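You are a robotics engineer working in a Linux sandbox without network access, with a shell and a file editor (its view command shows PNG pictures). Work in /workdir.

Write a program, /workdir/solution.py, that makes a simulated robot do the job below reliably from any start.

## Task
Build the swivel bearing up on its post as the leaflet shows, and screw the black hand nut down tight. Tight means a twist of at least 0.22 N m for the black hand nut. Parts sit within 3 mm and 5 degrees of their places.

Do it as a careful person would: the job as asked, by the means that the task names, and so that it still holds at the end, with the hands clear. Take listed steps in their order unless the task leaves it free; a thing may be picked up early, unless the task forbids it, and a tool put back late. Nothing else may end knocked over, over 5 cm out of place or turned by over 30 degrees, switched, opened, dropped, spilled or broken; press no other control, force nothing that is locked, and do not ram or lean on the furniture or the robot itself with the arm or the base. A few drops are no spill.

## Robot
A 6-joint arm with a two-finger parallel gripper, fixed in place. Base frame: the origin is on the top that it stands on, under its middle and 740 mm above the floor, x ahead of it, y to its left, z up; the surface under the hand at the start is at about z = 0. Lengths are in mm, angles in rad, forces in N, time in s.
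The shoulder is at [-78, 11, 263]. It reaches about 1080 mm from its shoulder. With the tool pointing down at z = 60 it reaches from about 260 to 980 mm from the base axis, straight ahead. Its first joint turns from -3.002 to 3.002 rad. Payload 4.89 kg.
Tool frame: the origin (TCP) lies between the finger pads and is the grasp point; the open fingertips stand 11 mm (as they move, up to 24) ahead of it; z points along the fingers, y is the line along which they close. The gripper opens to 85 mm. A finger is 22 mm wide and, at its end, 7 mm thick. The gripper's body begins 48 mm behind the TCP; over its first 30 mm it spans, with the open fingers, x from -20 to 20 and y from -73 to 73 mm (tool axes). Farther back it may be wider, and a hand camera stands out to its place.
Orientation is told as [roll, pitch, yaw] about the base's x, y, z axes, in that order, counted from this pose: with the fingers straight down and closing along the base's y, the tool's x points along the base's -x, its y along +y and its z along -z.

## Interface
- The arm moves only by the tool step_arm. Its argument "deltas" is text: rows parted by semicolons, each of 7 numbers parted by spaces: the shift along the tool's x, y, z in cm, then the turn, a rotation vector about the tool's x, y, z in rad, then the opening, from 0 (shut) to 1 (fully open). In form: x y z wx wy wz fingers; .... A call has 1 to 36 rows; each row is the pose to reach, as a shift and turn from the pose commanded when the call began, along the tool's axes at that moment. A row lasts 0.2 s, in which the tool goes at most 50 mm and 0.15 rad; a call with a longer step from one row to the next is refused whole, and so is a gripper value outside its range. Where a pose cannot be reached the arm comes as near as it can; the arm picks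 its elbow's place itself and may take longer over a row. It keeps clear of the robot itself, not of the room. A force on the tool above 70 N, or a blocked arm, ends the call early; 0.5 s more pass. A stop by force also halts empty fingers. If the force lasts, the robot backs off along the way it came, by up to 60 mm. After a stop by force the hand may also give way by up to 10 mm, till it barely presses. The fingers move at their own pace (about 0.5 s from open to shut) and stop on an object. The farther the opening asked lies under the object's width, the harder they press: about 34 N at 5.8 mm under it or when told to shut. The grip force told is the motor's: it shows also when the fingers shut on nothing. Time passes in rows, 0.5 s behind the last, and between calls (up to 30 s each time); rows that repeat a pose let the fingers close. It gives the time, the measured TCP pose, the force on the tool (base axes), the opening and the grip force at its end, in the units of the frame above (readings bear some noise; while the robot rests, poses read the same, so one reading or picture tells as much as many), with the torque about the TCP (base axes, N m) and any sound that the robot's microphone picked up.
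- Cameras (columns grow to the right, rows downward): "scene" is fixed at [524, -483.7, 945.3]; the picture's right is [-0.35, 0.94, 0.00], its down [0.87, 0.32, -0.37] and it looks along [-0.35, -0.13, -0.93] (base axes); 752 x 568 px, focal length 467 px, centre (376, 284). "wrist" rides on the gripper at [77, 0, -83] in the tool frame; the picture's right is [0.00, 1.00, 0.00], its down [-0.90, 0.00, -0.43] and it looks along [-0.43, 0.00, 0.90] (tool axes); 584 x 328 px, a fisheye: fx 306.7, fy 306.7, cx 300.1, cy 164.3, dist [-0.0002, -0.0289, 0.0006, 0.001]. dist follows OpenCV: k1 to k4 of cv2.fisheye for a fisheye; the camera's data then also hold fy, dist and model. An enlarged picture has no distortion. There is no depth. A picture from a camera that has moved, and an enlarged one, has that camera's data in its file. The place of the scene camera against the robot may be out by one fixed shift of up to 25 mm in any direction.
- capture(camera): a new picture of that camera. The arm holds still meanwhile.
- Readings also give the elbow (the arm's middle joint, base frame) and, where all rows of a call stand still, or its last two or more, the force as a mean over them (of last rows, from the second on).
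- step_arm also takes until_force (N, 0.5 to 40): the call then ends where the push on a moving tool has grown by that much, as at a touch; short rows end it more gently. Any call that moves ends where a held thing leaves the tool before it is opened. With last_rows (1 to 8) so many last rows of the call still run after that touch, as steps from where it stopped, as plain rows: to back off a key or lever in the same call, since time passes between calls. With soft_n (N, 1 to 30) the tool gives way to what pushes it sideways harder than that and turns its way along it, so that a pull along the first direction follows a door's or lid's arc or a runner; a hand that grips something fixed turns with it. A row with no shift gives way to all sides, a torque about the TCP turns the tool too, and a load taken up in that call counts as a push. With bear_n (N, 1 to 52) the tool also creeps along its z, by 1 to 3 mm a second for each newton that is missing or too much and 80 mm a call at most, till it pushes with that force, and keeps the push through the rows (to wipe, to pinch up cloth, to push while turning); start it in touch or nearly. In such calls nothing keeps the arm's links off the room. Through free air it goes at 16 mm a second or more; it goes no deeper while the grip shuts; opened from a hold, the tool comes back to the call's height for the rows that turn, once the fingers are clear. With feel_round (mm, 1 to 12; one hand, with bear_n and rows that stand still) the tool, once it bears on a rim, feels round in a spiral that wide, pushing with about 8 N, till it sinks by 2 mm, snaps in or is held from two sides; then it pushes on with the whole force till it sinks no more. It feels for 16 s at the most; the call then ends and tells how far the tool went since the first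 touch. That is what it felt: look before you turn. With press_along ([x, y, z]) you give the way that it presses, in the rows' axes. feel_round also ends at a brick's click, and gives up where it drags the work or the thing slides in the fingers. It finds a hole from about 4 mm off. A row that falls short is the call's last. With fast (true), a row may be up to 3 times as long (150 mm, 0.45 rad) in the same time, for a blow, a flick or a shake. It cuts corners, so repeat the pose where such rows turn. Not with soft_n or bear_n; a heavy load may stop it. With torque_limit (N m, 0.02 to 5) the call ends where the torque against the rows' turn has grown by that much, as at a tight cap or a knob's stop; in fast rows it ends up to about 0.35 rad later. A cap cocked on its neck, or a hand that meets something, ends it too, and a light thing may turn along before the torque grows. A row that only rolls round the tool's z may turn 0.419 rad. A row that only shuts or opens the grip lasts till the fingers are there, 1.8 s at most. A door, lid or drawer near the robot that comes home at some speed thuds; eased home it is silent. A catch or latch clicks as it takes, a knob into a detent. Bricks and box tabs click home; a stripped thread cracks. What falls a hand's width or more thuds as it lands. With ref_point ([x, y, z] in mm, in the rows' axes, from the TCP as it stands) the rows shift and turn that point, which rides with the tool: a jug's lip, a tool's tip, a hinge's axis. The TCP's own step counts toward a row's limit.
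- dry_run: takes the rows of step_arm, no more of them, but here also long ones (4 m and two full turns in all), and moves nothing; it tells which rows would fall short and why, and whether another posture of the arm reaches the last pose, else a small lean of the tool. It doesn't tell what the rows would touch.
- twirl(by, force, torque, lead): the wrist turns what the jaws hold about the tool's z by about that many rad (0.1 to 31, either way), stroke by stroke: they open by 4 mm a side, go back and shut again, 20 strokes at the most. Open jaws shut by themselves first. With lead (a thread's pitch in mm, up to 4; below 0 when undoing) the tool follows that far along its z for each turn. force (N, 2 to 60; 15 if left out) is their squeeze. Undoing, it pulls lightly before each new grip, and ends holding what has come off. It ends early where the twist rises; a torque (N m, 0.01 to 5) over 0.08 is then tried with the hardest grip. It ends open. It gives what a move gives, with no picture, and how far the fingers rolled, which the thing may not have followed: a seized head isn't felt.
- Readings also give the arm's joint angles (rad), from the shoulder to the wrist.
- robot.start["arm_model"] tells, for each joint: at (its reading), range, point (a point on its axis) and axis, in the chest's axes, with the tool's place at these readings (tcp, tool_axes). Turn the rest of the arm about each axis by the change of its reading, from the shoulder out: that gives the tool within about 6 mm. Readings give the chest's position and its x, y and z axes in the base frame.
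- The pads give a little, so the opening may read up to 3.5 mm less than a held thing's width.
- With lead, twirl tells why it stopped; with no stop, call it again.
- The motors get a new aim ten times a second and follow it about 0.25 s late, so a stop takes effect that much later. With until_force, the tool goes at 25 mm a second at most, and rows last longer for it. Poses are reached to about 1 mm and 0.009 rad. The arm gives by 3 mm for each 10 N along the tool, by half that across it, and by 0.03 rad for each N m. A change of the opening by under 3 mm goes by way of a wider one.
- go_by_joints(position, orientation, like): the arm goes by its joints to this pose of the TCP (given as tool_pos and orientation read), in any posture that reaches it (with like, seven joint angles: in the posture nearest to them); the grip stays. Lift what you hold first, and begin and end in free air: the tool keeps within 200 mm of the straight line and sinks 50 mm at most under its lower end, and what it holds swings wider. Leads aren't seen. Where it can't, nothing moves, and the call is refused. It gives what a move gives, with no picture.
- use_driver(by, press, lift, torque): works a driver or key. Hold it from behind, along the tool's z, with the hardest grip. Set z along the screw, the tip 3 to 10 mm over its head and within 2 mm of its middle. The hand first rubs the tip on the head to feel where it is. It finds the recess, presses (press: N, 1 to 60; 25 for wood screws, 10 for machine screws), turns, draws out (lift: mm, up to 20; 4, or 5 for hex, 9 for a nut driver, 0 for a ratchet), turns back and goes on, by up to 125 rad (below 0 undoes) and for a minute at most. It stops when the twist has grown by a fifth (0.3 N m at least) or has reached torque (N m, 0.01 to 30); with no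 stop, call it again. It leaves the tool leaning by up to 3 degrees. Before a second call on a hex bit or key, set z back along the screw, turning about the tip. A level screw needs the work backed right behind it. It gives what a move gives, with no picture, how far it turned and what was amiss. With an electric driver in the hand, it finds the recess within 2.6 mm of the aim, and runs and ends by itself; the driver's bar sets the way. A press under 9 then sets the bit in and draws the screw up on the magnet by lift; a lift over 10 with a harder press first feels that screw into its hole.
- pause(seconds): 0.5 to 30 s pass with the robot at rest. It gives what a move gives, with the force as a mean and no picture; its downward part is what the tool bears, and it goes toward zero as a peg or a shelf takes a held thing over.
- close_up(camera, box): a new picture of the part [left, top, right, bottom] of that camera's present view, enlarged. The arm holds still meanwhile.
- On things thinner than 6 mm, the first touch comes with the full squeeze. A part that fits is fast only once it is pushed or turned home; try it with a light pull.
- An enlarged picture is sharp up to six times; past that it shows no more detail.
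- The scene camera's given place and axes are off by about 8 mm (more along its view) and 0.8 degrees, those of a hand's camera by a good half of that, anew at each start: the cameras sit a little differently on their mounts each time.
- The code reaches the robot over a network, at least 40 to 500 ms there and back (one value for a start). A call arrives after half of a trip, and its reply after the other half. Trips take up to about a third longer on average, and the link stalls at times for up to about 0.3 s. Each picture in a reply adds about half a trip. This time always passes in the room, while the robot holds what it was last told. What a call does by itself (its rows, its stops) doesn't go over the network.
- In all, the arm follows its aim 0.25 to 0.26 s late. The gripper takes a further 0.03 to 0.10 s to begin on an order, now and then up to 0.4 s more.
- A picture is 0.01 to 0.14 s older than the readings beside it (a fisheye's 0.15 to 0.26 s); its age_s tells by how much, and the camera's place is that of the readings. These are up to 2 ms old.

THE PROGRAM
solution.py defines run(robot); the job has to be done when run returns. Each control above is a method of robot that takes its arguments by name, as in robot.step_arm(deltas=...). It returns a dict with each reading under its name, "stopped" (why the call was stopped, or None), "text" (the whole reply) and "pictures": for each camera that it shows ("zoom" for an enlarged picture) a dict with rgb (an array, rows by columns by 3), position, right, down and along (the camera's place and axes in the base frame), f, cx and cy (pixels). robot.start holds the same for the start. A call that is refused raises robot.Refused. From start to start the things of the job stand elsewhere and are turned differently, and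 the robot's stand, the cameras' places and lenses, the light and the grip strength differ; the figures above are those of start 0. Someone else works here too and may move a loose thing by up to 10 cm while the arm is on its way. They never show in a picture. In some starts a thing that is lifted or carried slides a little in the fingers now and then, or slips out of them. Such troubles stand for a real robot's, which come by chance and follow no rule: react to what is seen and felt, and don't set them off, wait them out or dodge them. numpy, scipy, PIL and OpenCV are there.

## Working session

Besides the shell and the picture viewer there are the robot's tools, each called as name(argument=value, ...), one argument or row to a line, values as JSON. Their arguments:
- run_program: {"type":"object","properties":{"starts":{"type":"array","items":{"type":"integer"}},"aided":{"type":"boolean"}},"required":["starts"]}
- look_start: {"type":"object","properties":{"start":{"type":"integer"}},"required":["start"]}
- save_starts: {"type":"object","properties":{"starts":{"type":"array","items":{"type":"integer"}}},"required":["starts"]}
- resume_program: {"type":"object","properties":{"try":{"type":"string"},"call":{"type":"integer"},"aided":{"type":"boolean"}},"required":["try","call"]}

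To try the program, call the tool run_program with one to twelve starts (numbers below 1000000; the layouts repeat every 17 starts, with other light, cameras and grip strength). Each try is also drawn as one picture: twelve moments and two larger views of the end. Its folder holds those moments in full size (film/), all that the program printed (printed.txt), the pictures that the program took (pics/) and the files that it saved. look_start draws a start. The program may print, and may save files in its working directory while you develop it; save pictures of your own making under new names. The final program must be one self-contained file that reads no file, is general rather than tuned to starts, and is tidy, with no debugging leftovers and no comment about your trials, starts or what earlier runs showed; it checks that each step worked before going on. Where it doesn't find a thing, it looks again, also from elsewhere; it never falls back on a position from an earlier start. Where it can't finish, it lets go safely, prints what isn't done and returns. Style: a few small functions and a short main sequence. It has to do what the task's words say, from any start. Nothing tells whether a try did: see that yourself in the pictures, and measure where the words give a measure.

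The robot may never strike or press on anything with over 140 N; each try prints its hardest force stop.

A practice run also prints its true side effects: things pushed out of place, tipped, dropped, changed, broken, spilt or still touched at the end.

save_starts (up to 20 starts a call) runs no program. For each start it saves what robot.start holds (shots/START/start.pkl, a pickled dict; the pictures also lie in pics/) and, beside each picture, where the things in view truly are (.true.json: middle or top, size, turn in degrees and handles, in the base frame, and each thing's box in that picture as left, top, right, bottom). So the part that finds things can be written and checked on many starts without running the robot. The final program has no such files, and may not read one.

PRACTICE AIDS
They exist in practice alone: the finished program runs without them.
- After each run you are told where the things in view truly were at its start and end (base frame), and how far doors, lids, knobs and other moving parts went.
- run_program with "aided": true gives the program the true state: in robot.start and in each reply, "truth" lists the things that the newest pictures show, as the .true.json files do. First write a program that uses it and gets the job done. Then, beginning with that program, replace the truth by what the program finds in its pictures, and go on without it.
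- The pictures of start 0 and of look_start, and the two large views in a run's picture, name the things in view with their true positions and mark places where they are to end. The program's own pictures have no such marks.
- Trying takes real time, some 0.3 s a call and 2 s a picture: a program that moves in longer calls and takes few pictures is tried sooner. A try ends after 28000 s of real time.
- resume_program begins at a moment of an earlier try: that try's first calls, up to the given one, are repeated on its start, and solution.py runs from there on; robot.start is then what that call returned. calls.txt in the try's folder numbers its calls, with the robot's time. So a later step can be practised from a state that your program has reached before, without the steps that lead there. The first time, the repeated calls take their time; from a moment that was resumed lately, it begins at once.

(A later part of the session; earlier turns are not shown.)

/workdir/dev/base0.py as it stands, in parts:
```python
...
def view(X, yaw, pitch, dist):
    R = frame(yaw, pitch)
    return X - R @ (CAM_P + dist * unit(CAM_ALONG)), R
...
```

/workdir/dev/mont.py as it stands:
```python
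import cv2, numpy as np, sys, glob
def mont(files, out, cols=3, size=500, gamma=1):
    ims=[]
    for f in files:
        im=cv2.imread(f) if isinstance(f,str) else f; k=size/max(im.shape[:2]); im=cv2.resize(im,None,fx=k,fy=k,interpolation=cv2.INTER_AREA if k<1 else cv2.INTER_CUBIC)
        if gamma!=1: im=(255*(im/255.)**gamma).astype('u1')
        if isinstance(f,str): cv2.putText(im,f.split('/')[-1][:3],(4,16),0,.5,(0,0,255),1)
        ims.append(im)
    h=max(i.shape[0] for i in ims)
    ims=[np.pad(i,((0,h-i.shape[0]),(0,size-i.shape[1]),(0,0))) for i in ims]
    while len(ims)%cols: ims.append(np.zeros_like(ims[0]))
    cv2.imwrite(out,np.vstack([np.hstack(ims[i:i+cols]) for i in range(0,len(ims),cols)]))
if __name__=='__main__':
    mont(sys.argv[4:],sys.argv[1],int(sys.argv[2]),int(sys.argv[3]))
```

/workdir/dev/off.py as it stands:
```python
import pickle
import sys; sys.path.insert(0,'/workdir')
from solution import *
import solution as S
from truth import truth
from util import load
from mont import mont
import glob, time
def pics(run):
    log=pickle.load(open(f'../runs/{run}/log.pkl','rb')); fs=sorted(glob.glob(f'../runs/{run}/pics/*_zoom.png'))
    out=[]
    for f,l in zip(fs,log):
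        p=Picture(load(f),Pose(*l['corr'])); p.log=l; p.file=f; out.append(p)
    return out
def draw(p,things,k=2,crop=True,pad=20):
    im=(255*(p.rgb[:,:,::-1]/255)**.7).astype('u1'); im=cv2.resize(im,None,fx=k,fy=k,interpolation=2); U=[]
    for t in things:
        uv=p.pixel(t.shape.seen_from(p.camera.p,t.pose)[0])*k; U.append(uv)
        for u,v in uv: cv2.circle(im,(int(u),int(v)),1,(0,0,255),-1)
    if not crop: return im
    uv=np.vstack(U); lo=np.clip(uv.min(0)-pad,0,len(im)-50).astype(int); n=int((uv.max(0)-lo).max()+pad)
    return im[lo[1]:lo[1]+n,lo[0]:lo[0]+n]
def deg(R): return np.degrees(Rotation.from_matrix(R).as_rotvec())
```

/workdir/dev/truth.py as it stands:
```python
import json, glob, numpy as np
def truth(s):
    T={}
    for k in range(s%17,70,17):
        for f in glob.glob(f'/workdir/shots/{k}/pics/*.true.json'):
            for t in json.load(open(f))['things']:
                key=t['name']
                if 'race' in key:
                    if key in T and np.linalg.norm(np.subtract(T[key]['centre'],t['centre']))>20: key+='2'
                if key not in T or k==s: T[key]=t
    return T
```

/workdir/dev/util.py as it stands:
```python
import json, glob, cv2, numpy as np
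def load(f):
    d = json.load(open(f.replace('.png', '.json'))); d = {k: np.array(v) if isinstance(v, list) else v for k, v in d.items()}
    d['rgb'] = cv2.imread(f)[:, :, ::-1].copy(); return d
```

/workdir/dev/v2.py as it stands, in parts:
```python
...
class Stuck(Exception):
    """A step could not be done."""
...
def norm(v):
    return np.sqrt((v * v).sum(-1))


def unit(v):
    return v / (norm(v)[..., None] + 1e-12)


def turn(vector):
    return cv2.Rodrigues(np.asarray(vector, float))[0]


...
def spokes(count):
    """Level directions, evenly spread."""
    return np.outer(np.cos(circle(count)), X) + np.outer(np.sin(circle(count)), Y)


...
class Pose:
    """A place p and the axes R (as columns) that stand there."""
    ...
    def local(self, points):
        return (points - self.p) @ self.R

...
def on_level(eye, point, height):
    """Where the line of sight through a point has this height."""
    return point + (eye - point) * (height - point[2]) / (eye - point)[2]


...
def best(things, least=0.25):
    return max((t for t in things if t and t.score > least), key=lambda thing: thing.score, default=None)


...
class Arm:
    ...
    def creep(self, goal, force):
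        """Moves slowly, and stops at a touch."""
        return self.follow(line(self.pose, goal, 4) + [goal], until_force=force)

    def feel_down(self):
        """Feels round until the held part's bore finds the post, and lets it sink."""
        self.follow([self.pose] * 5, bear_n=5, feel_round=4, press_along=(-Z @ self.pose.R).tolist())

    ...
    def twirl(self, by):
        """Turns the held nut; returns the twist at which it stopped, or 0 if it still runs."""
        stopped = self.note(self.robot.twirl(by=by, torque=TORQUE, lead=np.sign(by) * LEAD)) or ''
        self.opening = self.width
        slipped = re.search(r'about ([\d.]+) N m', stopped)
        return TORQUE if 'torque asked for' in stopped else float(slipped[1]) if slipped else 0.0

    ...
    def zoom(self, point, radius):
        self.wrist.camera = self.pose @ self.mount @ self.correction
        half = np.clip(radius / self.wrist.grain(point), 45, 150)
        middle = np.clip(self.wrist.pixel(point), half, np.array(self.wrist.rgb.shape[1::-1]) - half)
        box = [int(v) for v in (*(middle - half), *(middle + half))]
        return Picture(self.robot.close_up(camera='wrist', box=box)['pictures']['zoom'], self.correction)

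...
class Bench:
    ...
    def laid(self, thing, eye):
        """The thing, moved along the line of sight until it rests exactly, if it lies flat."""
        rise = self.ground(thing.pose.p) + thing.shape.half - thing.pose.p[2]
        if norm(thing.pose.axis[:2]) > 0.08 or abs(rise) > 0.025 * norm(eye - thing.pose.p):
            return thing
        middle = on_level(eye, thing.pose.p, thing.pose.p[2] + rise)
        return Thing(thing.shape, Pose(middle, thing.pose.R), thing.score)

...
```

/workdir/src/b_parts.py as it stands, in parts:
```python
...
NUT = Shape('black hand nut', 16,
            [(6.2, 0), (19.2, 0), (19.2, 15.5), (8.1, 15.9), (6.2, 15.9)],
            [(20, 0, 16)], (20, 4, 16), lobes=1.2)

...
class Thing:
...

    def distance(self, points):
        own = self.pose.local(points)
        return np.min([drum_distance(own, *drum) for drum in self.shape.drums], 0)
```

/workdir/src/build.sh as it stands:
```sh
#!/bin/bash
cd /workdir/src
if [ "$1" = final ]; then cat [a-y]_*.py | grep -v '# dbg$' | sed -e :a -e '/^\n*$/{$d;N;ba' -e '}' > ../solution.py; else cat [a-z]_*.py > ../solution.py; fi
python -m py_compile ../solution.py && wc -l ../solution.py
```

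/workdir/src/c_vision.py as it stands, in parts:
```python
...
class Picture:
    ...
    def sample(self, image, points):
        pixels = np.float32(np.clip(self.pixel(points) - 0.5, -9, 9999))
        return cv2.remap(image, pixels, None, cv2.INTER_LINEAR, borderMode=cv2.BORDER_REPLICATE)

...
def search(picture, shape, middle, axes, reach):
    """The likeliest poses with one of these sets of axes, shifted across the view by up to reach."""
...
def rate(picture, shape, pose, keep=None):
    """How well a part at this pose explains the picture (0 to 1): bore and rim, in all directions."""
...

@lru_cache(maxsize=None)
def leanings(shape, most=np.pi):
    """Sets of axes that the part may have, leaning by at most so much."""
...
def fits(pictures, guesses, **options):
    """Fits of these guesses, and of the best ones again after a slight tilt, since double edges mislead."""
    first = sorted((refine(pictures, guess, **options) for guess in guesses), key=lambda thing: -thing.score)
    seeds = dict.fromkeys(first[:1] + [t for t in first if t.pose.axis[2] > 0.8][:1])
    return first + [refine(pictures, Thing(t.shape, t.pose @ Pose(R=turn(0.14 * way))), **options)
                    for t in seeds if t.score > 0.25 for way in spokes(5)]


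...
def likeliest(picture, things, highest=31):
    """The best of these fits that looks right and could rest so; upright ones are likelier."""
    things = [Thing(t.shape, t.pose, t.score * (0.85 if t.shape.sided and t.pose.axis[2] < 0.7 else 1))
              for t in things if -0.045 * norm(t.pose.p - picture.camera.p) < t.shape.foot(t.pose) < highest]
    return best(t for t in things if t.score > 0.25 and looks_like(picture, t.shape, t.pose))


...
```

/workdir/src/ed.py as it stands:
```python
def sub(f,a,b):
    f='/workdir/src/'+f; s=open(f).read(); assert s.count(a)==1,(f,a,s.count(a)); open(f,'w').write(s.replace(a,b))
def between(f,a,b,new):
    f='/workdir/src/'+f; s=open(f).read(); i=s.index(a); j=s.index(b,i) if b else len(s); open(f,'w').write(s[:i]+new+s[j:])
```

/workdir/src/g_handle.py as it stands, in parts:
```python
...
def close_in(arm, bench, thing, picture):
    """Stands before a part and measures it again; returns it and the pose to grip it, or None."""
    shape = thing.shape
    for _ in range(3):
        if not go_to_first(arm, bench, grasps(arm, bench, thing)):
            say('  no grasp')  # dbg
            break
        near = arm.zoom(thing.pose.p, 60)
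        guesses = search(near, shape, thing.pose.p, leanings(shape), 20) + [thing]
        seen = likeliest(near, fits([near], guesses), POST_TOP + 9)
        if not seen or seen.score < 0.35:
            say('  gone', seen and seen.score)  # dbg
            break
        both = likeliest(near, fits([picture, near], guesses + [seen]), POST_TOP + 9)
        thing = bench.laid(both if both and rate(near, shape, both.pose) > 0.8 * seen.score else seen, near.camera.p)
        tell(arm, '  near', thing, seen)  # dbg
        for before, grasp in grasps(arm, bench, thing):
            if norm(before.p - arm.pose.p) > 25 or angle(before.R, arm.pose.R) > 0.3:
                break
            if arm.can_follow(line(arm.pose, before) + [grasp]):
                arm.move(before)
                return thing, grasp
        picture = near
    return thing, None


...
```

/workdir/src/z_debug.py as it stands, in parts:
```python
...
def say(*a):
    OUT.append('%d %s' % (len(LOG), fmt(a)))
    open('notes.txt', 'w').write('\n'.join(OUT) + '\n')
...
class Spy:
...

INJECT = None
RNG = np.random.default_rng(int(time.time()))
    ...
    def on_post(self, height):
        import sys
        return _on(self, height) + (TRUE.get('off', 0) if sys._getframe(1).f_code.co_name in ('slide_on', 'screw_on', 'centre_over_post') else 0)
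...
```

View /tmp/m.png

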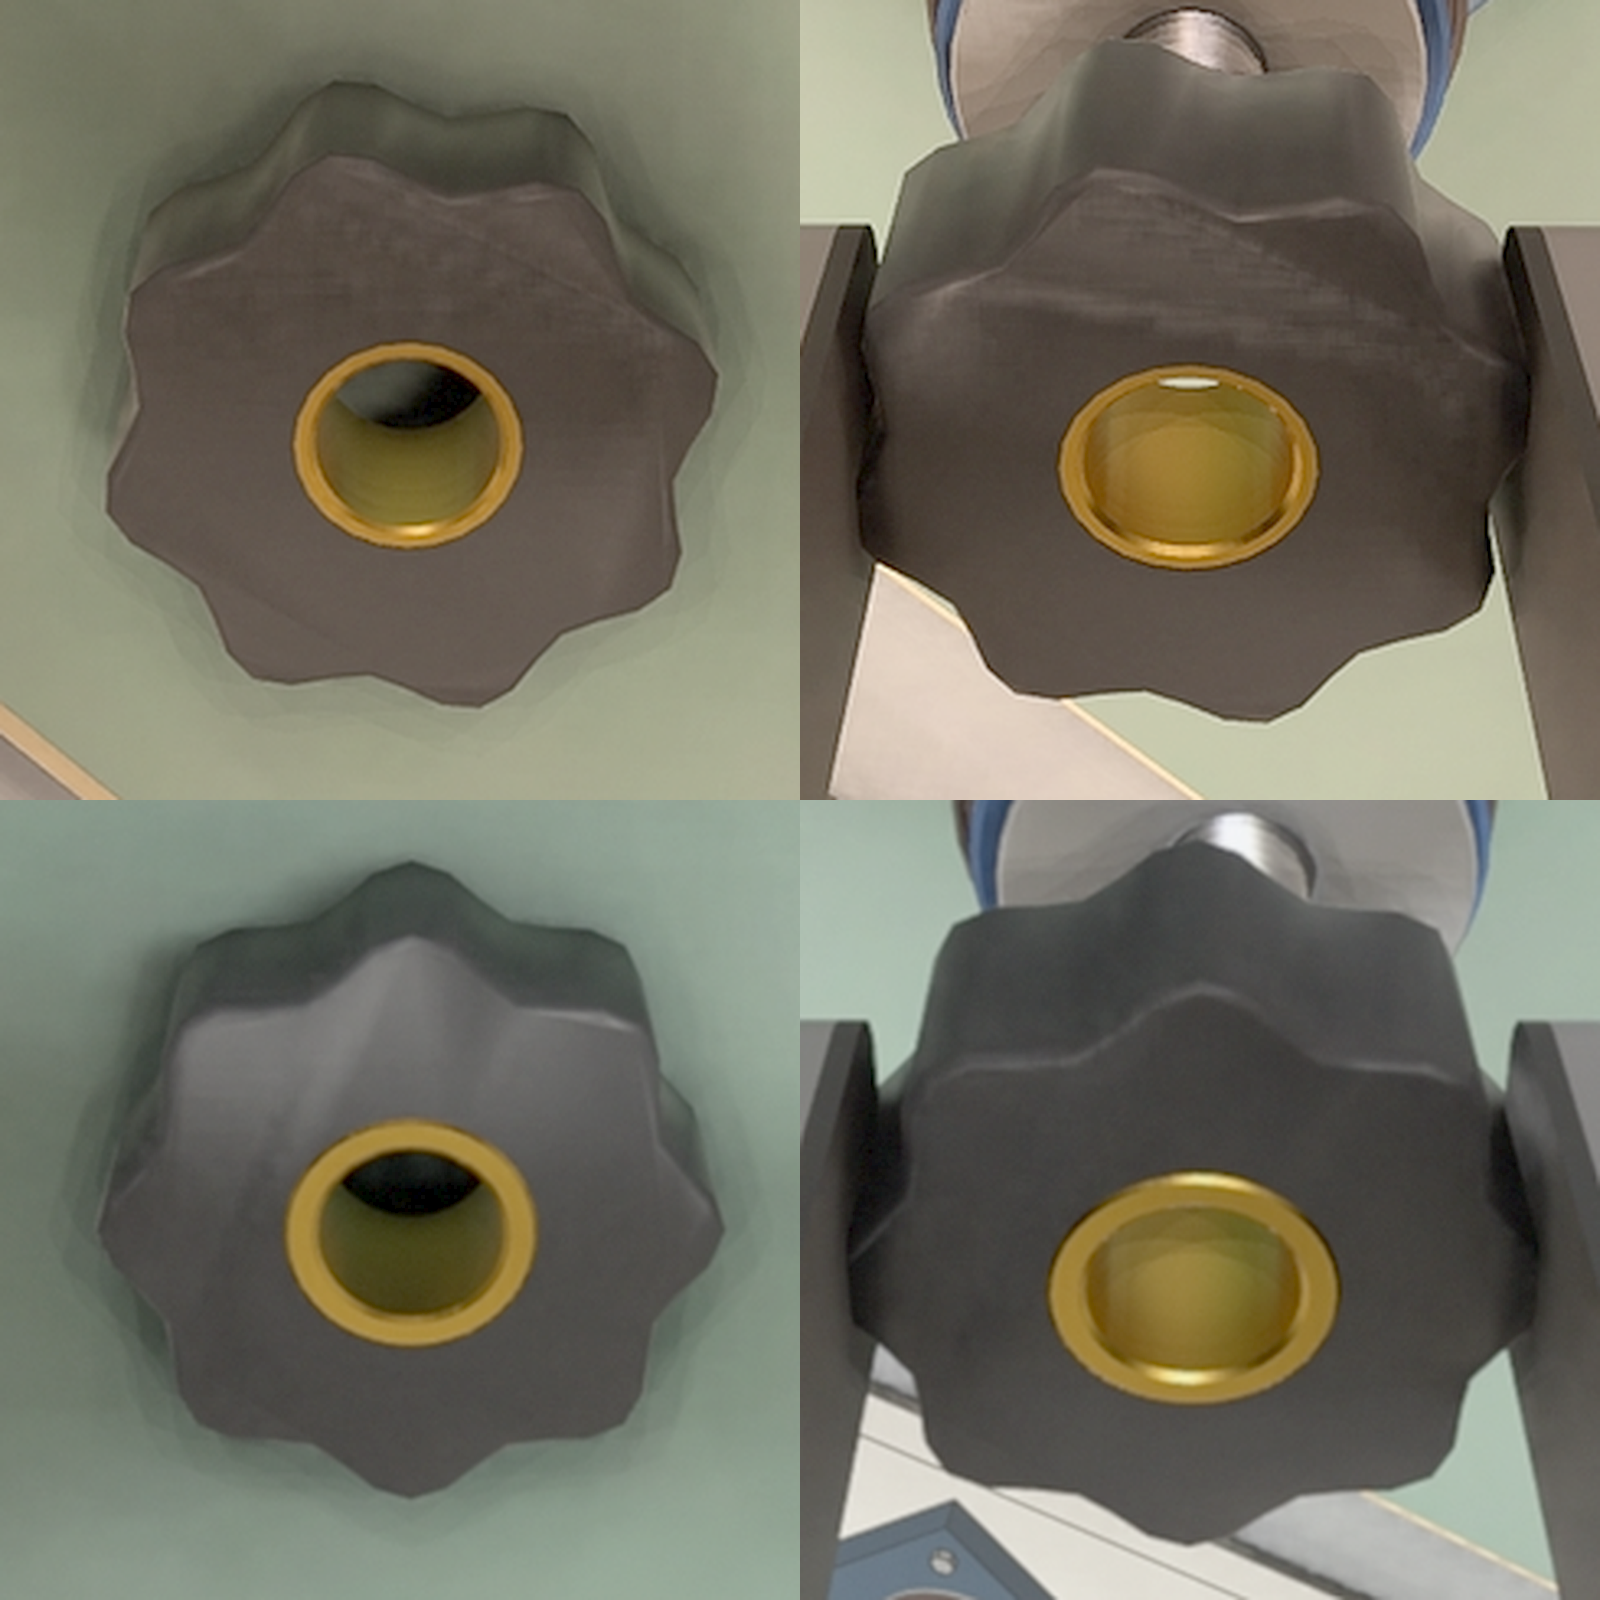

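```bash
cd /workdir/src; python3 - <<'E'
from ed import *
sub('b_parts.py',"""[(6.2, 0), (19.2, 0), (19.2, 15.5), (8.1, 15.9), (6.2, 15.9)],
            [(20, 0, 16)], (20, 4, 16), lobes=1.2)""","""[(6.2, 0), (7.4, 0), (19.2, 0), (19.2, 15.5), (8.1, 15.9), (6.2, 15.9)],
            [(20, 0, 16)], (20, 4, 16), sided=True, lobes=1.2)""")
sub('c_vision.py','''@lru_cache(maxsize=None)
def leanings(''','''def brass_radius(picture, pose):
    """The radius of the brass ring on the nut's face, or None if that is seen too flat."""
    facing = unit(pose.local(picture.camera.p))[2]
    radii = np.arange(6.0, 10.5, 0.05)
    points = pose(spokes(32)[:, None] * radii[:, None] + NUT.half * np.sign(facing) * Z)
    red, _, blue = picture.sample(picture.soft, points).transpose(2, 0, 1)
    fall = (red - blue)[:, :-6] - (red - blue)[:, 6:]
    edges = radii[3:][fall.argmax(1)]
    return np.median(edges[:16] + edges[16:]) / 2 if abs(facing) > 0.4 else None


@lru_cache(maxsize=None)
def leanings(''')
E
./build.sh; cd ../dev; cat > ring.py <<'E'
from off import *
import sys
rows=[]
for run in sorted(glob.glob('../runs/035_*')+glob.glob('../runs/034_*')):
    fs=sorted(glob.glob(run+'/pics/*_zoom.png'))
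    fs=fs[-4:] if '1025' not in run else fs[-9:]
    out=[]
    for f in fs:
        p=Picture(load(f))
        # nut guess: brass blob near the picture's middle
        mid=None;bestt=None
        for z in (19,145,175):
            ray=p.camera.R@np.array([(len(p.rgb)/2-p.centre[0])/p.f,(len(p.rgb)/2-p.centre[1])/p.f,1])
            g=on_level(p.camera.p,p.camera.p+ray,z)
            if not 70<norm(g-p.camera.p)<420: continue
            t=likeliest(p,fits([p],search(p,NUT,g,leanings(NUT,0.7),25)),300)
            if t and (not bestt or t.score>bestt.score): bestt=t
        if bestt:
            r=brass_radius(p,bestt.pose)
            out.append('%s d%3.0f s%.2f r%s'%(f[-12:-9],norm(bestt.pose.p-p.camera.p),bestt.score,r and '%.2f'%r))
    print(run[-4:],' | '.join(out),flush=True)
E
timeout 550 python3 ring.py
```

```text
1305 ../solution.py
1003 234 d294 s0.79 r8.34 | 237 d190 s0.77 r8.27 | 247 d127 s0.69 r8.36 | 266 d240 s0.70 r8.26
1004 240 d293 s0.76 r8.41 | 243 d184 s0.80 r8.27 | 253 d126 s0.71 r8.39 | 266 d237 s0.71 r8.27
1007 236 d303 s0.73 r8.35 | 239 d194 s0.79 r8.26 | 249 d134 s0.71 r8.35 | 262 d246 s0.76 r8.32
1013 253 d297 s0.70 r8.42 | 256 d193 s0.79 r8.30 | 266 d133 s0.65 r8.32 | 279 d245 s0.74 r8.32
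1016 263 d300 s0.77 r8.34 | 267 d194 s0.76 r8.30 | 276 d135 s0.71 r8.31 | 290 d245 s0.75 r8.25
1017 240 d292 s0.80 r8.31 | 243 d185 s0.81 r8.25 | 253 d123 s0.70 r8.35 | 266 d237 s0.72 r8.30
1018 267 d281 s0.77 r8.39 | 270 d173 s0.79 r8.30 | 280 d113 s0.69 r8.35 | 293 d225 s0.76 r8.30
1019 262 d303 s0.77 r8.30 | 266 d191 s0.77 r8.30 | 275 d134 s0.67 r8.36 | 288 d248 s0.79 r8.30
1020 255 d296 s0.79 r8.37 | 258 d186 s0.80 r8.26 | 268 d126 s0.68 r8.34 | 281 d237 s0.76 r8.27
1022 317 d186 s0.70 r8.25 | 320 d188 s0.73 r6.45 | 330 d128 s0.67 r8.34 | 343 d243 s0.78 r8.31
1023 255 d294 s0.72 r8.32 | 258 d188 s0.79 r8.27 | 268 d129 s0.70 r8.34 | 281 d239 s0.69 r8.22
1025 266 d285 s0.69 r8.79 | 269 d183 s0.69 r8.30 | 284 d284 s0.69 r7.67 | 287 d183 s0.63 r7.47 | 297 d121 s0.59 r7.50 | 319 d121 s0.59 r7.47 | 339 d125 s0.61 r7.47 | 355 d238 s0.60 r7.54
1026 243 d280 s0.76 r8.29 | 246 d176 s0.79 r8.27 | 255 d114 s0.69 r8.34 | 269 d228 s0.77 r8.26
1027 236 d282 s0.79 r8.41 | 239 d176 s0.78 r8.32 | 249 d118 s0.71 r8.39 | 264 d231 s0.73 r8.30
1028 265 d291 s0.76 r8.35 | 268 d187 s0.77 r8.25 | 277 d126 s0.69 r8.32 | 293 d238 s0.71 r8.31
1029 238 d297 s0.81 r8.32 | 241 d191 s0.77 r8.27 | 251 d130 s0.71 r8.37 | 264 d245 s0.78 r8.25
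1031 271 d297 s0.76 r8.32 | 274 d192 s0.79 r8.34 | 284 d133 s0.70 r8.31 | 297 d243 s0.80 r8.27
1032 243 d291 s0.78 r8.41 | 246 d187 s0.72 r8.30 | 256 d125 s0.69 r8.40 | 269 d237 s0.66 r8.22
```

```bash
cd /workdir/dev; python3 -c "
from PIL import Image
W=Image.new('RGB',(1500,500))
fs=[('1022/pics/317',(.5,.5)),('1022/pics/320',(.5,.5)),('1025/pics/266',(.5,.5))]
for i,(f,(cx,cy)) in enumerate(fs):
    c=Image.open('/workdir/runs/035_start'+f+'_zoom.png'); w,h=c.size
    W.paste(c.crop((int((cx-.21)*w),int((cy-.21)*h),int((cx+.21)*w),int((cy+.21)*h))).resize((500,500),Image.LANCZOS).point(lambda v:int(255*(v/255)**0.6)),(500*i,0))
W.save('/tmp/m.png')"
```

```text
(no output)
```

View /tmp/m.png

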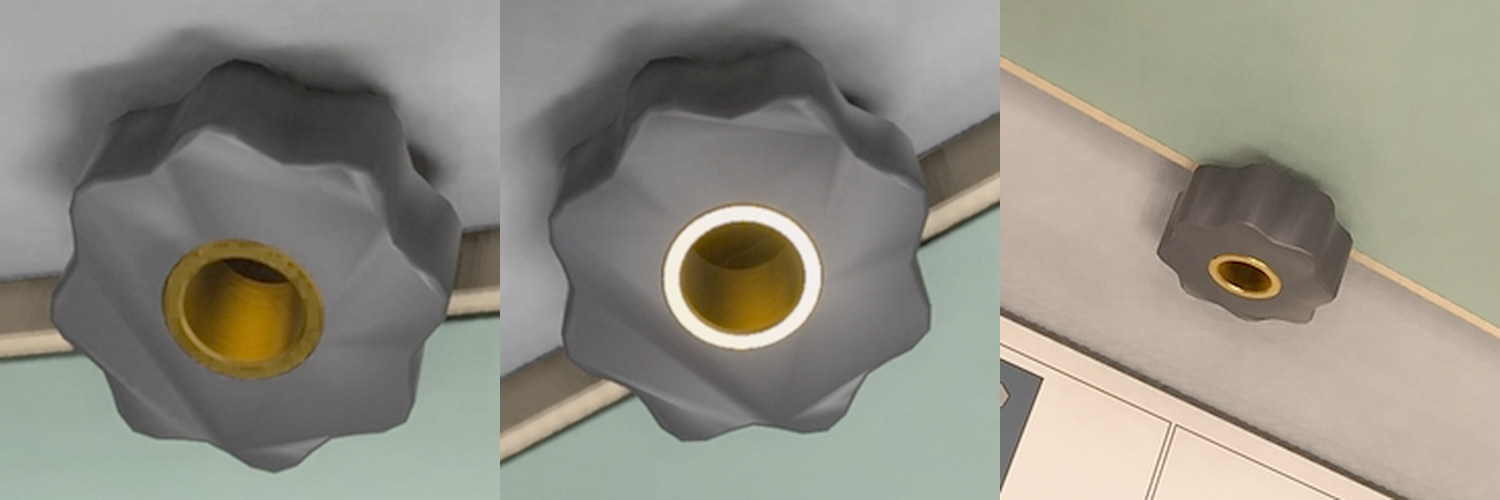

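```bash
cd /workdir/src; python3 - <<'E'
from ed import *
between('c_vision.py','def brass_radius(','@lru_cache(maxsize=None)\ndef leanings(','''def brass_radius(picture, pose):
    """The radius of the brass ring on the face that the nut shows, measured across the view."""
    eye, radii = pose.local(picture.camera.p), np.arange(6.8, 10, 0.05)
    out = spokes(48) @ turn(Z * np.arctan2(eye[1], eye[0])).T
    points = out[np.r_[8:17, 32:41], None] * radii[:, None] + NUT.half * np.sign(eye[2]) * Z
    colours = picture.sample(picture.soft, pose(points))
    edges = radii[3:][norm(colours[:, 6:] - colours[:, :-6]).argmax(1)]
    return np.median(edges[:9] + edges[9:]) / 2


''')
E
grep -n "def leanings" -B3 c_vision.py; ./build.sh; cd ../dev; timeout 550 python3 ring.py
```

```text
158-
159-
160-@lru_cache(maxsize=None)
161:def leanings(shape, most=np.pi):
1304 ../solution.py
1003 234 d294 s0.79 r8.25 | 237 d190 s0.77 r8.22 | 247 d127 s0.69 r8.12 | 266 d240 s0.70 r8.20
1004 240 d293 s0.76 r8.25 | 243 d184 s0.80 r8.12 | 253 d126 s0.71 r8.17 | 266 d237 s0.71 r8.20
1007 236 d303 s0.73 r8.27 | 239 d194 s0.79 r8.12 | 249 d134 s0.71 r8.15 | 262 d246 s0.76 r8.12
1013 253 d297 s0.70 r8.15 | 256 d193 s0.79 r8.10 | 266 d133 s0.65 r8.17 | 279 d245 s0.74 r8.20
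1016 263 d300 s0.77 r7.52 | 267 d194 s0.76 r8.15 | 276 d135 s0.71 r8.07 | 290 d245 s0.75 r8.20
1017 240 d292 s0.80 r8.17 | 243 d185 s0.81 r8.10 | 253 d123 s0.70 r8.10 | 266 d237 s0.72 r8.07
1018 267 d281 s0.77 r8.17 | 270 d173 s0.79 r8.22 | 280 d113 s0.69 r8.17 | 293 d225 s0.76 r8.15
1019 262 d303 s0.77 r8.15 | 266 d191 s0.77 r8.20 | 275 d134 s0.67 r8.17 | 288 d248 s0.79 r8.07
1020 255 d296 s0.79 r8.25 | 258 d186 s0.80 r8.25 | 268 d126 s0.68 r8.17 | 281 d237 s0.76 r8.12
1022 317 d186 s0.70 r8.27 | 320 d188 s0.73 r8.02 | 330 d128 s0.67 r8.07 | 343 d243 s0.78 r8.10
1023 255 d294 s0.72 r8.25 | 258 d188 s0.79 r8.25 | 268 d129 s0.70 r8.10 | 281 d239 s0.69 r8.00
1025 266 d285 s0.69 r8.10 | 269 d183 s0.69 r8.17 | 284 d284 s0.69 r7.47 | 287 d183 s0.63 r7.42 | 297 d121 s0.59 r7.42 | 319 d121 s0.59 r7.35 | 339 d125 s0.61 r7.40 | 355 d238 s0.60 r7.42
1026 243 d280 s0.76 r8.15 | 246 d176 s0.79 r8.12 | 255 d114 s0.69 r8.10 | 269 d228 s0.77 r8.12
1027 236 d282 s0.79 r8.27 | 239 d176 s0.78 r8.15 | 249 d118 s0.71 r8.15 | 264 d231 s0.73 r8.22
1028 265 d291 s0.76 r8.30 | 268 d187 s0.77 r8.30 | 277 d126 s0.69 r8.12 | 293 d238 s0.71 r8.07
1029 238 d297 s0.81 r8.12 | 241 d191 s0.77 r8.10 | 251 d130 s0.71 r8.12 | 264 d245 s0.78 r8.12
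1031 271 d297 s0.76 r8.12 | 274 d192 s0.79 r8.12 | 284 d133 s0.70 r8.10 | 297 d243 s0.80 r8.05
1032 243 d291 s0.78 r8.02 | 246 d187 s0.72 r8.10 | 256 d125 s0.69 r8.15 | 269 d237 s0.66 r8.07
```

```bash
cd /workdir/src; python3 - <<'E'
from ed import *
sub('c_vision.py','''@lru_cache(maxsize=None)
def leanings(''','''def top_told(picture, nut, earlier):
    """The nut with its axis through its top, which has the wider ring; as earlier if it is seen edge on."""
    facing = unit(nut.pose.local(picture.camera.p))[2]
    say('  ring', facing, brass_radius(picture, nut.pose))  # dbg
    agrees = facing * (brass_radius(picture, nut.pose) - 7.75) if abs(facing) > 0.3 else nut.pose.axis @ earlier.pose.axis
    return nut if agrees > 0 else nut.turned_over()


@lru_cache(maxsize=None)
def leanings(''')
sub('b_parts.py','''    def distance(self, points):
        own = self.pose.local(points)''','''    def turned_over(self):
        return Thing(self.shape, self.pose @ Pose(R=turn(np.pi * X)), self.score)

    def distance(self, points):
        own = self.pose.local(points)''')
sub('g_handle.py','''        thing = bench.laid(both if both and rate(near, shape, both.pose) > 0.8 * seen.score else seen, near.camera.p)
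''','''        seen = both if both and rate(near, shape, both.pose) > 0.8 * seen.score else seen
        thing = bench.laid(top_told(near, seen, thing) if shape is NUT else seen, near.camera.p)
''')
open('z_debug.py','a').write('''
if INJECT == 'flip':
    _told, _screw = top_told, screw_on
    def top_told(picture, nut, earlier):
        t = _told(picture, nut, earlier)
        edge = abs(unit(nut.pose.local(picture.camera.p))[2]) <= 0.3
        return t if TRUE.get('tried') or edge else t.turned_over()
    def screw_on(arm, bench, load, height):
        if TRUE.get('tried'): return _screw(arm, bench, load, height)
        TRUE['tried'] = 1
        def state(label):
            arm.zoom(bench.on_post(height), 60)
            say('  FLIP', label, arm.pose(load.pose.p) - bench.on_post(height), arm.force, arm.width, [(t['centre'], t['tilt']) for t in TRUE['now'] if 'nut' in t['name']])
        arm.creep(arm.pose + (bench.on_post(height + 5) - arm.pose(load.pose.p)), 4); state('touch')
        arm.feel_down(); state('felt')
        for _ in range(3):
            arm.twirl(14); state('twirl')
        raise Stuck('test over')
''')
sub('z_debug.py',"INJECT = None","INJECT = 'flip'")
E
./build.sh
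```

```text
1334 ../solution.py
```

run_program(
  starts=[1026,1027],
  aided=true,
)

```text
start 1026: the program ran to its end; ended at 802 s after 270 calls; force stops 0; side effects: none; picture: runs/037_start1026/film.png
truly, at the start (base frame, mm): steel bearing race middle [416.0, -396.0, 15.0], turned -66.0 degrees; brass ball cage middle [184.0, -220.0, 16.0], turned -129.0 degrees; steel bearing race middle [599.0, -162.0, 12.0], turned 153.0 degrees; white lower bush middle [191.0, -146.0, 10.0], turned 173.0 degrees; brown swivel hub middle [731.0, -229.0, 21.0], turned -90.0 degrees; blue upper bush middle [294.0, -370.0, 23.0], turned -89.0 degrees; wide top washer middle [590.0, -345.0, 22.0], turned 0.0 degrees; black hand nut middle [185.0, -357.0, 19.0], turned 87.0 degrees; swivel post middle [370.0, -260.0, 79.0], turned 180.0 degrees; swivel job board middle [370.0, -295.0, 13.0], turned 180.0 degrees; swivel leaflet middle [347.0, -561.0, 133.0], turned 179.0 degrees
truly, at the end (base frame, mm): steel bearing race middle [370.0, -260.0, 45.0], turned -52.0 degrees; brass ball cage middle [370.0, -260.0, 54.0], turned -108.0 degrees; steel bearing race middle [370.0, -260.0, 62.0], turned 118.0 degrees; brown swivel hub middle [370.0, -260.0, 98.0], turned 11.0 degrees; blue upper bush middle [370.0, -260.0, 122.0], turned 11.0 degrees; wide top washer middle [370.0, -260.0, 135.0], turned -106.0 degrees; black hand nut middle [370.0, -260.0, 145.0], turned -106.0 degrees; swivel post middle [370.0, -260.0, 79.0], turned 180.0 degrees; swivel job board middle [370.0, -295.0, 13.0], turned 180.0 degrees; swivel leaflet middle [347.0, -561.0, 133.0], turned 179.0 degrees
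Setting the black hand nut down for a better grip.
Setting the black hand nut down for a better grip.
Stopped: test over. Not done: black hand nut
cpu 241 calls 270 pics 53 t 801.9

start 1027: the program ran to its end; ended at 974 s after 343 calls; force stops 0; side effects: none; picture: runs/037_start1027/film.png
truly, at the start (base frame, mm): steel bearing race middle [415.0, 16.0, 4.0], turned 46.0 degrees; brass ball cage middle [245.0, -18.0, 15.0], turned 173.0 degrees; steel bearing race middle [481.0, -244.0, 15.0], turned -160.0 degrees; white lower bush middle [264.0, -204.0, 21.0], turned -119.0 degrees; brown swivel hub middle [647.0, -110.0, 39.0], turned 155.0 degrees; blue upper bush middle [157.0, -239.0, 23.0], turned -145.0 degrees; wide top washer middle [640.0, -195.0, 22.0], turned 0.0 degrees; black hand nut middle [375.0, -209.0, 19.0], turned -165.0 degrees; swivel post middle [420.0, -110.0, 79.0], turned -180.0 degrees; swivel job board middle [420.0, -145.0, 13.0], turned -180.0 degrees; swivel leaflet middle [489.0, -399.0, 133.0], turned -178.0 degrees
truly, at the end (base frame, mm): steel bearing race middle [420.0, -110.0, 45.0], turned 14.0 degrees; brass ball cage middle [420.0, -110.0, 54.0], turned 93.0 degrees; steel bearing race middle [420.0, -110.0, 62.0], turned -154.0 degrees; brown swivel hub middle [420.0, -111.0, 98.0], turned 126.0 degrees; blue upper bush middle [420.0, -111.0, 122.0], turned -114.0 degrees; wide top washer middle [420.0, -111.0, 135.0], turned 66.0 degrees; black hand nut middle [420.0, -109.0, 145.0], turned 123.0 degrees; swivel post middle [420.0, -110.0, 79.0], turned -180.0 degrees; swivel job board middle [420.0, -145.0, 13.0], turned 180.0 degrees; swivel leaflet middle [489.0, -399.0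, 133.0], turned -178.0 degrees
Setting the black hand nut down for a better grip.
Setting the black hand nut down for a better grip.
Setting the black hand nut down for a better grip.
Setting the black hand nut down for a better grip.
Stopped: test over. Not done: black hand nut
cpu 285 calls 343 pics 65 t 973.5
```

```bash
cd /workdir; for s in 1026 1027; do echo == $s; sed -n '/black hand nut/,$p' runs/037_start$s/notes.txt | grep -v " dry \|as much as was" | cut -c1-170; done
```

```text
== 1026
40 black hand nut 0.75 [184.8 -356.4 19.0] lean 1 err [-0.20 0.63 0.00] true lean 0
41   ring 0.92 8.17
41   near 0.75 [184.7 -356.5 19.0] lean 180 err [-0.26 0.53 0.00] true lean 0 vs 0.75 [-0.11 0.03 -0.26] 180.0
41   grip 39.40 [0.04 0.28 -0.29] tilt 0.20 pitch 2.95 [-0.30 -0.40 -0.60]
41   set down [199.6 -375.4 39.8]
42 black hand nut 0.35 [211.7 -375.3 33.2] lean 94 err [0.7 -0.3 2.2] true lean 90
43   ring 0.77 8.22
43   near 0.42 [209.7 -375.4 30.9] lean 90 err [-1.3 -0.4 -0.1] true lean 90 vs 0.42 [0.00 0.00 0.00] 180.0
44   ring -0.84 7.47
44   near 0.59 [210.1 -374.7 30.1] lean 91 err [-0.91 0.35 -0.88] true lean 90 vs 0.59 [0.00 0.00 0.00] 180.0
44   grip 39.40 [-0.87 0.40 0.06] tilt 0.66 pitch 0.98 [0.00 -0.10 0.10]
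45   hand 0.63 [368.5 -258.0 174.9] lean 2 err [-0.52 0.97 -0.13] true lean 179 vs 1.00 [1.6 -1.4 1.1] 1.7
45   set down [516.8 -302.0 32.1]
46 black hand nut 0.72 [530.5 -294.2 19.0] lean 1 err [-0.53 0.76 0.00] true lean 180
47   ring 0.91 7.42
47   near 0.66 [530.2 -294.2 19.0] lean 1 err [-0.80 0.84 0.00] true lean 180 vs 0.66 [0.06 0.22 0.52] 0.0
47   grip 39.50 [-0.30 -0.14 0.64] tilt 0.00 pitch 0.02 [-0.40 -0.40 -0.40]
48   hand 0.58 [368.6 -261.0 174.1] lean 1 err [-1.4 0.0 -0.9] true lean 179 vs 1.00 [1.6 0.3 1.0] 0.7
49   FLIP touch [-0.2 -0.7 8.0] [0.60 -0.70 -0.80] 39.50 [([371.0, -260.0, 153.0], 179)]
50   FLIP felt [-0.1 -0.2 -1.1] [-1.5 0.9 5.6] 39.50 [([371.0, -260.0, 145.0], 180)]
50    rolled 14.00 6 None [0.03 0.00 0.01]
51   FLIP twirl [-0.6 1.7 -0.8] [0.00 -0.20 -0.80] 59.50 [([370.0, -260.0, 145.0], 180)]
51    rolled 14.00 6 None [-0.03 -0.01 0.02]
52   FLIP twirl [-0.9 -1.1 0.1] [-0.20 0.90 -0.20] 58.10 [([370.0, -259.0, 145.0], 180)]
52    rolled 14.00 6 None [-0.02 -0.01 -0.02]
53   FLIP twirl [-0.6 1.1 1.2] [-0.40 -0.70 0.10] 58.10 [([370.0, -260.0, 145.0], 180)]
== 1027
45 black hand nut 0.79 [373.5 -209.3 19.0] lean 1 err [-1.5 -0.3 0.0] true lean 0
46   ring 0.90 8.15
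46   near 0.75 [373.5 -209.1 19.0] lean 179 err [-1.5 -0.1 0.0] true lean 0 vs 0.75 [-0.01 0.05 0.10] 180.0
46   grip 40.10 [0.43 -0.72 -0.60] tilt 0.19 pitch 2.96 [0.70 -0.30 0.30]
46   set down None
47 black hand nut 0.78 [373.2 -220.7 19.0] lean 1 err [-1.8 -0.7 0.0] true lean 0
48   ring 0.89 8.07
48   near 0.71 [373.3 -220.5 19.0] lean 180 err [-1.7 -0.5 0.0] true lean 0 vs 0.71 [0.01 0.02 -0.04] 180.0
49   ring 0.80 8.12
49   near 0.70 [373.3 -220.6 19.0] lean 180 err [-1.7 -0.6 0.0] true lean 0 vs 0.70 [0.5 0.8 -1.3] 180.0
49   grip 38.60 [0.06 0.00 -0.40] tilt 0.19 pitch 2.95 [0.30 0.10 -0.10]
49   set down [582.6 -200.8 39.8]
50 black hand nut 0.36 [578.3 -210.5 29.8] lean 92 err [-1.7 -0.5 -1.2] true lean 90
51   ring 0.88 8.27
51   near 0.41 [579.1 -210.5 29.9] lean 90 err [-0.9 -0.5 -1.1] true lean 90 vs 0.41 [0.00 0.00 0.00] 180.0
52   ring -0.04 8.07
52   near 0.53 [579.1 -210.3 34.5] lean 90 err [-0.9 -0.3 3.5] true lean 90 vs 0.53 [0.00 0.00 0.00] 0.0
52   grip 39.00 [0.57 0.22 0.30] tilt 0.39 pitch 1.18 [-0.3 0.0 1.2]
53   hand 0.47 [417.2 -113.7 170.0] lean 1 err [0.2 0.3 -1.0] true lean 179 vs 1.00 [2.3 3.4 1.8] 0.9
53   set down [581.3 -85.5 53.0]
54 black hand nut 0.54 [577.9 -76.8 29.4] lean 90 err [-1.1 0.2 -0.6] true lean 90
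55   ring 0.94 8.15
55   near 0.55 [578.1 -76.6 29.6] lean 90 err [-0.89 0.40 -0.39] true lean 90 vs 0.55 [0.00 0.00 0.00] 180.0
56   ring -0.86 7.50
56   near 0.59 [578.0 -76.7 29.5] lean 90 err [-0.96 0.31 -0.49] true lean 90 vs 0.59 [0.00 0.00 0.00] 180.0
56   grip 38.50 [-0.33 -0.31 0.41] tilt 0.78 pitch 0.79 [0.60 0.30 -0.50]
57   hand 0.69 [417.4 -108.3 174.0] lean 2 err [-1.6 -0.3 0.0] true lean 179 vs 1.00 [0.28 0.88 0.42] 1.6
57   set down [585.4 -154.6 32.8]
58 black hand nut 0.67 [578.1 -146.6 19.0] lean 4 err [-1.9 -0.6 0.0] true lean 180
59   ring 0.89 7.47
59   near 0.66 [577.7 -146.2 19.0] lean 2 err [-2.3 -0.2 0.0] true lean 180 vs 0.66 [0.23 0.04 -0.48] 0.0
59   grip 40.00 [-0.01 -0.03 -0.56] tilt 0.00 pitch 0.03 [0.30 -0.60 -0.30]
60   hand 0.59 [418.3 -114.4 172.1] lean 1 err [-1.7 0.6 -0.9] true lean 178 vs 1.00 [-0.70 -0.78 0.70] 1.2
61   FLIP touch [0.9 0.6 4.3] [-1.6 -0.7 -1.6] 40.00 [([420.0, -110.0, 150.0], 178)]
62   FLIP felt [1.9 1.2 -2.4] [-2.0 -0.8 5.9] 39.80 [([420.0, -110.0, 145.0], 180)]
62    rolled 14.00 6 None [0.00 -0.01 -0.01]
63   FLIP twirl [3.0 -0.8 -0.5] [0.10 0.10 0.20] 59.00 [([421.0, -111.0, 145.0], 180)]
63    rolled 14.00 6 None [-0.03 -0.02 -0.05]
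64   FLIP twirl [1.9 -1.1 6.7] [-0.30 -0.70 0.30] 58.40 [([420.0, -110.0, 145.0], 180)]
64    rolled 6.98 3 the grip shut on nothing [0.01 0.00 0.01]
64   stop the grip shut on nothing [417.4 -116.8 176.9] [-0.80 -0.40 0.00] 0.00
65   FLIP twirl [-0.0 -5.2 14.0] [-0.80 -0.40 0.00] 0.00 [([420.0, -109.0, 145.0], 180)]
```

```bash
cd /workdir/dev; cat > side.py <<'E'
from off import *
ims=[]
for run,ks in (('037_start1026',(42,43,44)),('037_start1027',(50,51,52,54,55))):
    P=pics(run)
    for k in ks:
        p=P[k-1]; g=np.array([t['centre'] for t in p.log['truth'] if 'nut' in t['name']][0])
        F=fits([p],search(p,NUT,g,leanings(NUT),20))
        t=best(F); t2=likeliest(p,F)
        print(run,k,'%.2f'%t.score,t2 and '%.2f'%t2.score,(t.pose.p-g).round(1),t.pose.axis.round(2))
        ims.append(cv2.resize(draw(p,[t]),(400,400)))
cv2.imwrite('/tmp/m.png',np.vstack([np.hstack(ims[:4]),np.hstack(ims[4:])]))
E
python3 side.py
```

```text
037_start1026 42 0.36 0.30 [-3.8  1.7  4.9] [-0.7  -0.71 -0.01]
037_start1026 43 0.75 0.64 [-0.9 -0.1 -0.6] [-0.7  -0.71  0.01]
037_start1026 44 0.75 0.64 [-1.1  0.8 -0.8] [-0.71 -0.7  -0.  ]
037_start1027 50 0.42 0.36 [-1.8 -0.5 -0.8] [ 0.25  0.97 -0.02]
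037_start1027 51 0.73 0.62 [-0.4  0.6 -0.5] [ 0.26  0.97 -0.01]
037_start1027 52 0.55 0.47 [ 1.6 -1.2  1.3] [-0.26 -0.97  0.01]
037_start1027 54 0.63 0.54 [-1.2  0.4 -0.3] [-0.26  0.97 -0.  ]
037_start1027 55 0.75 0.64 [-1.   1.4 -0.1] [-0.27  0.96 -0.01]
```

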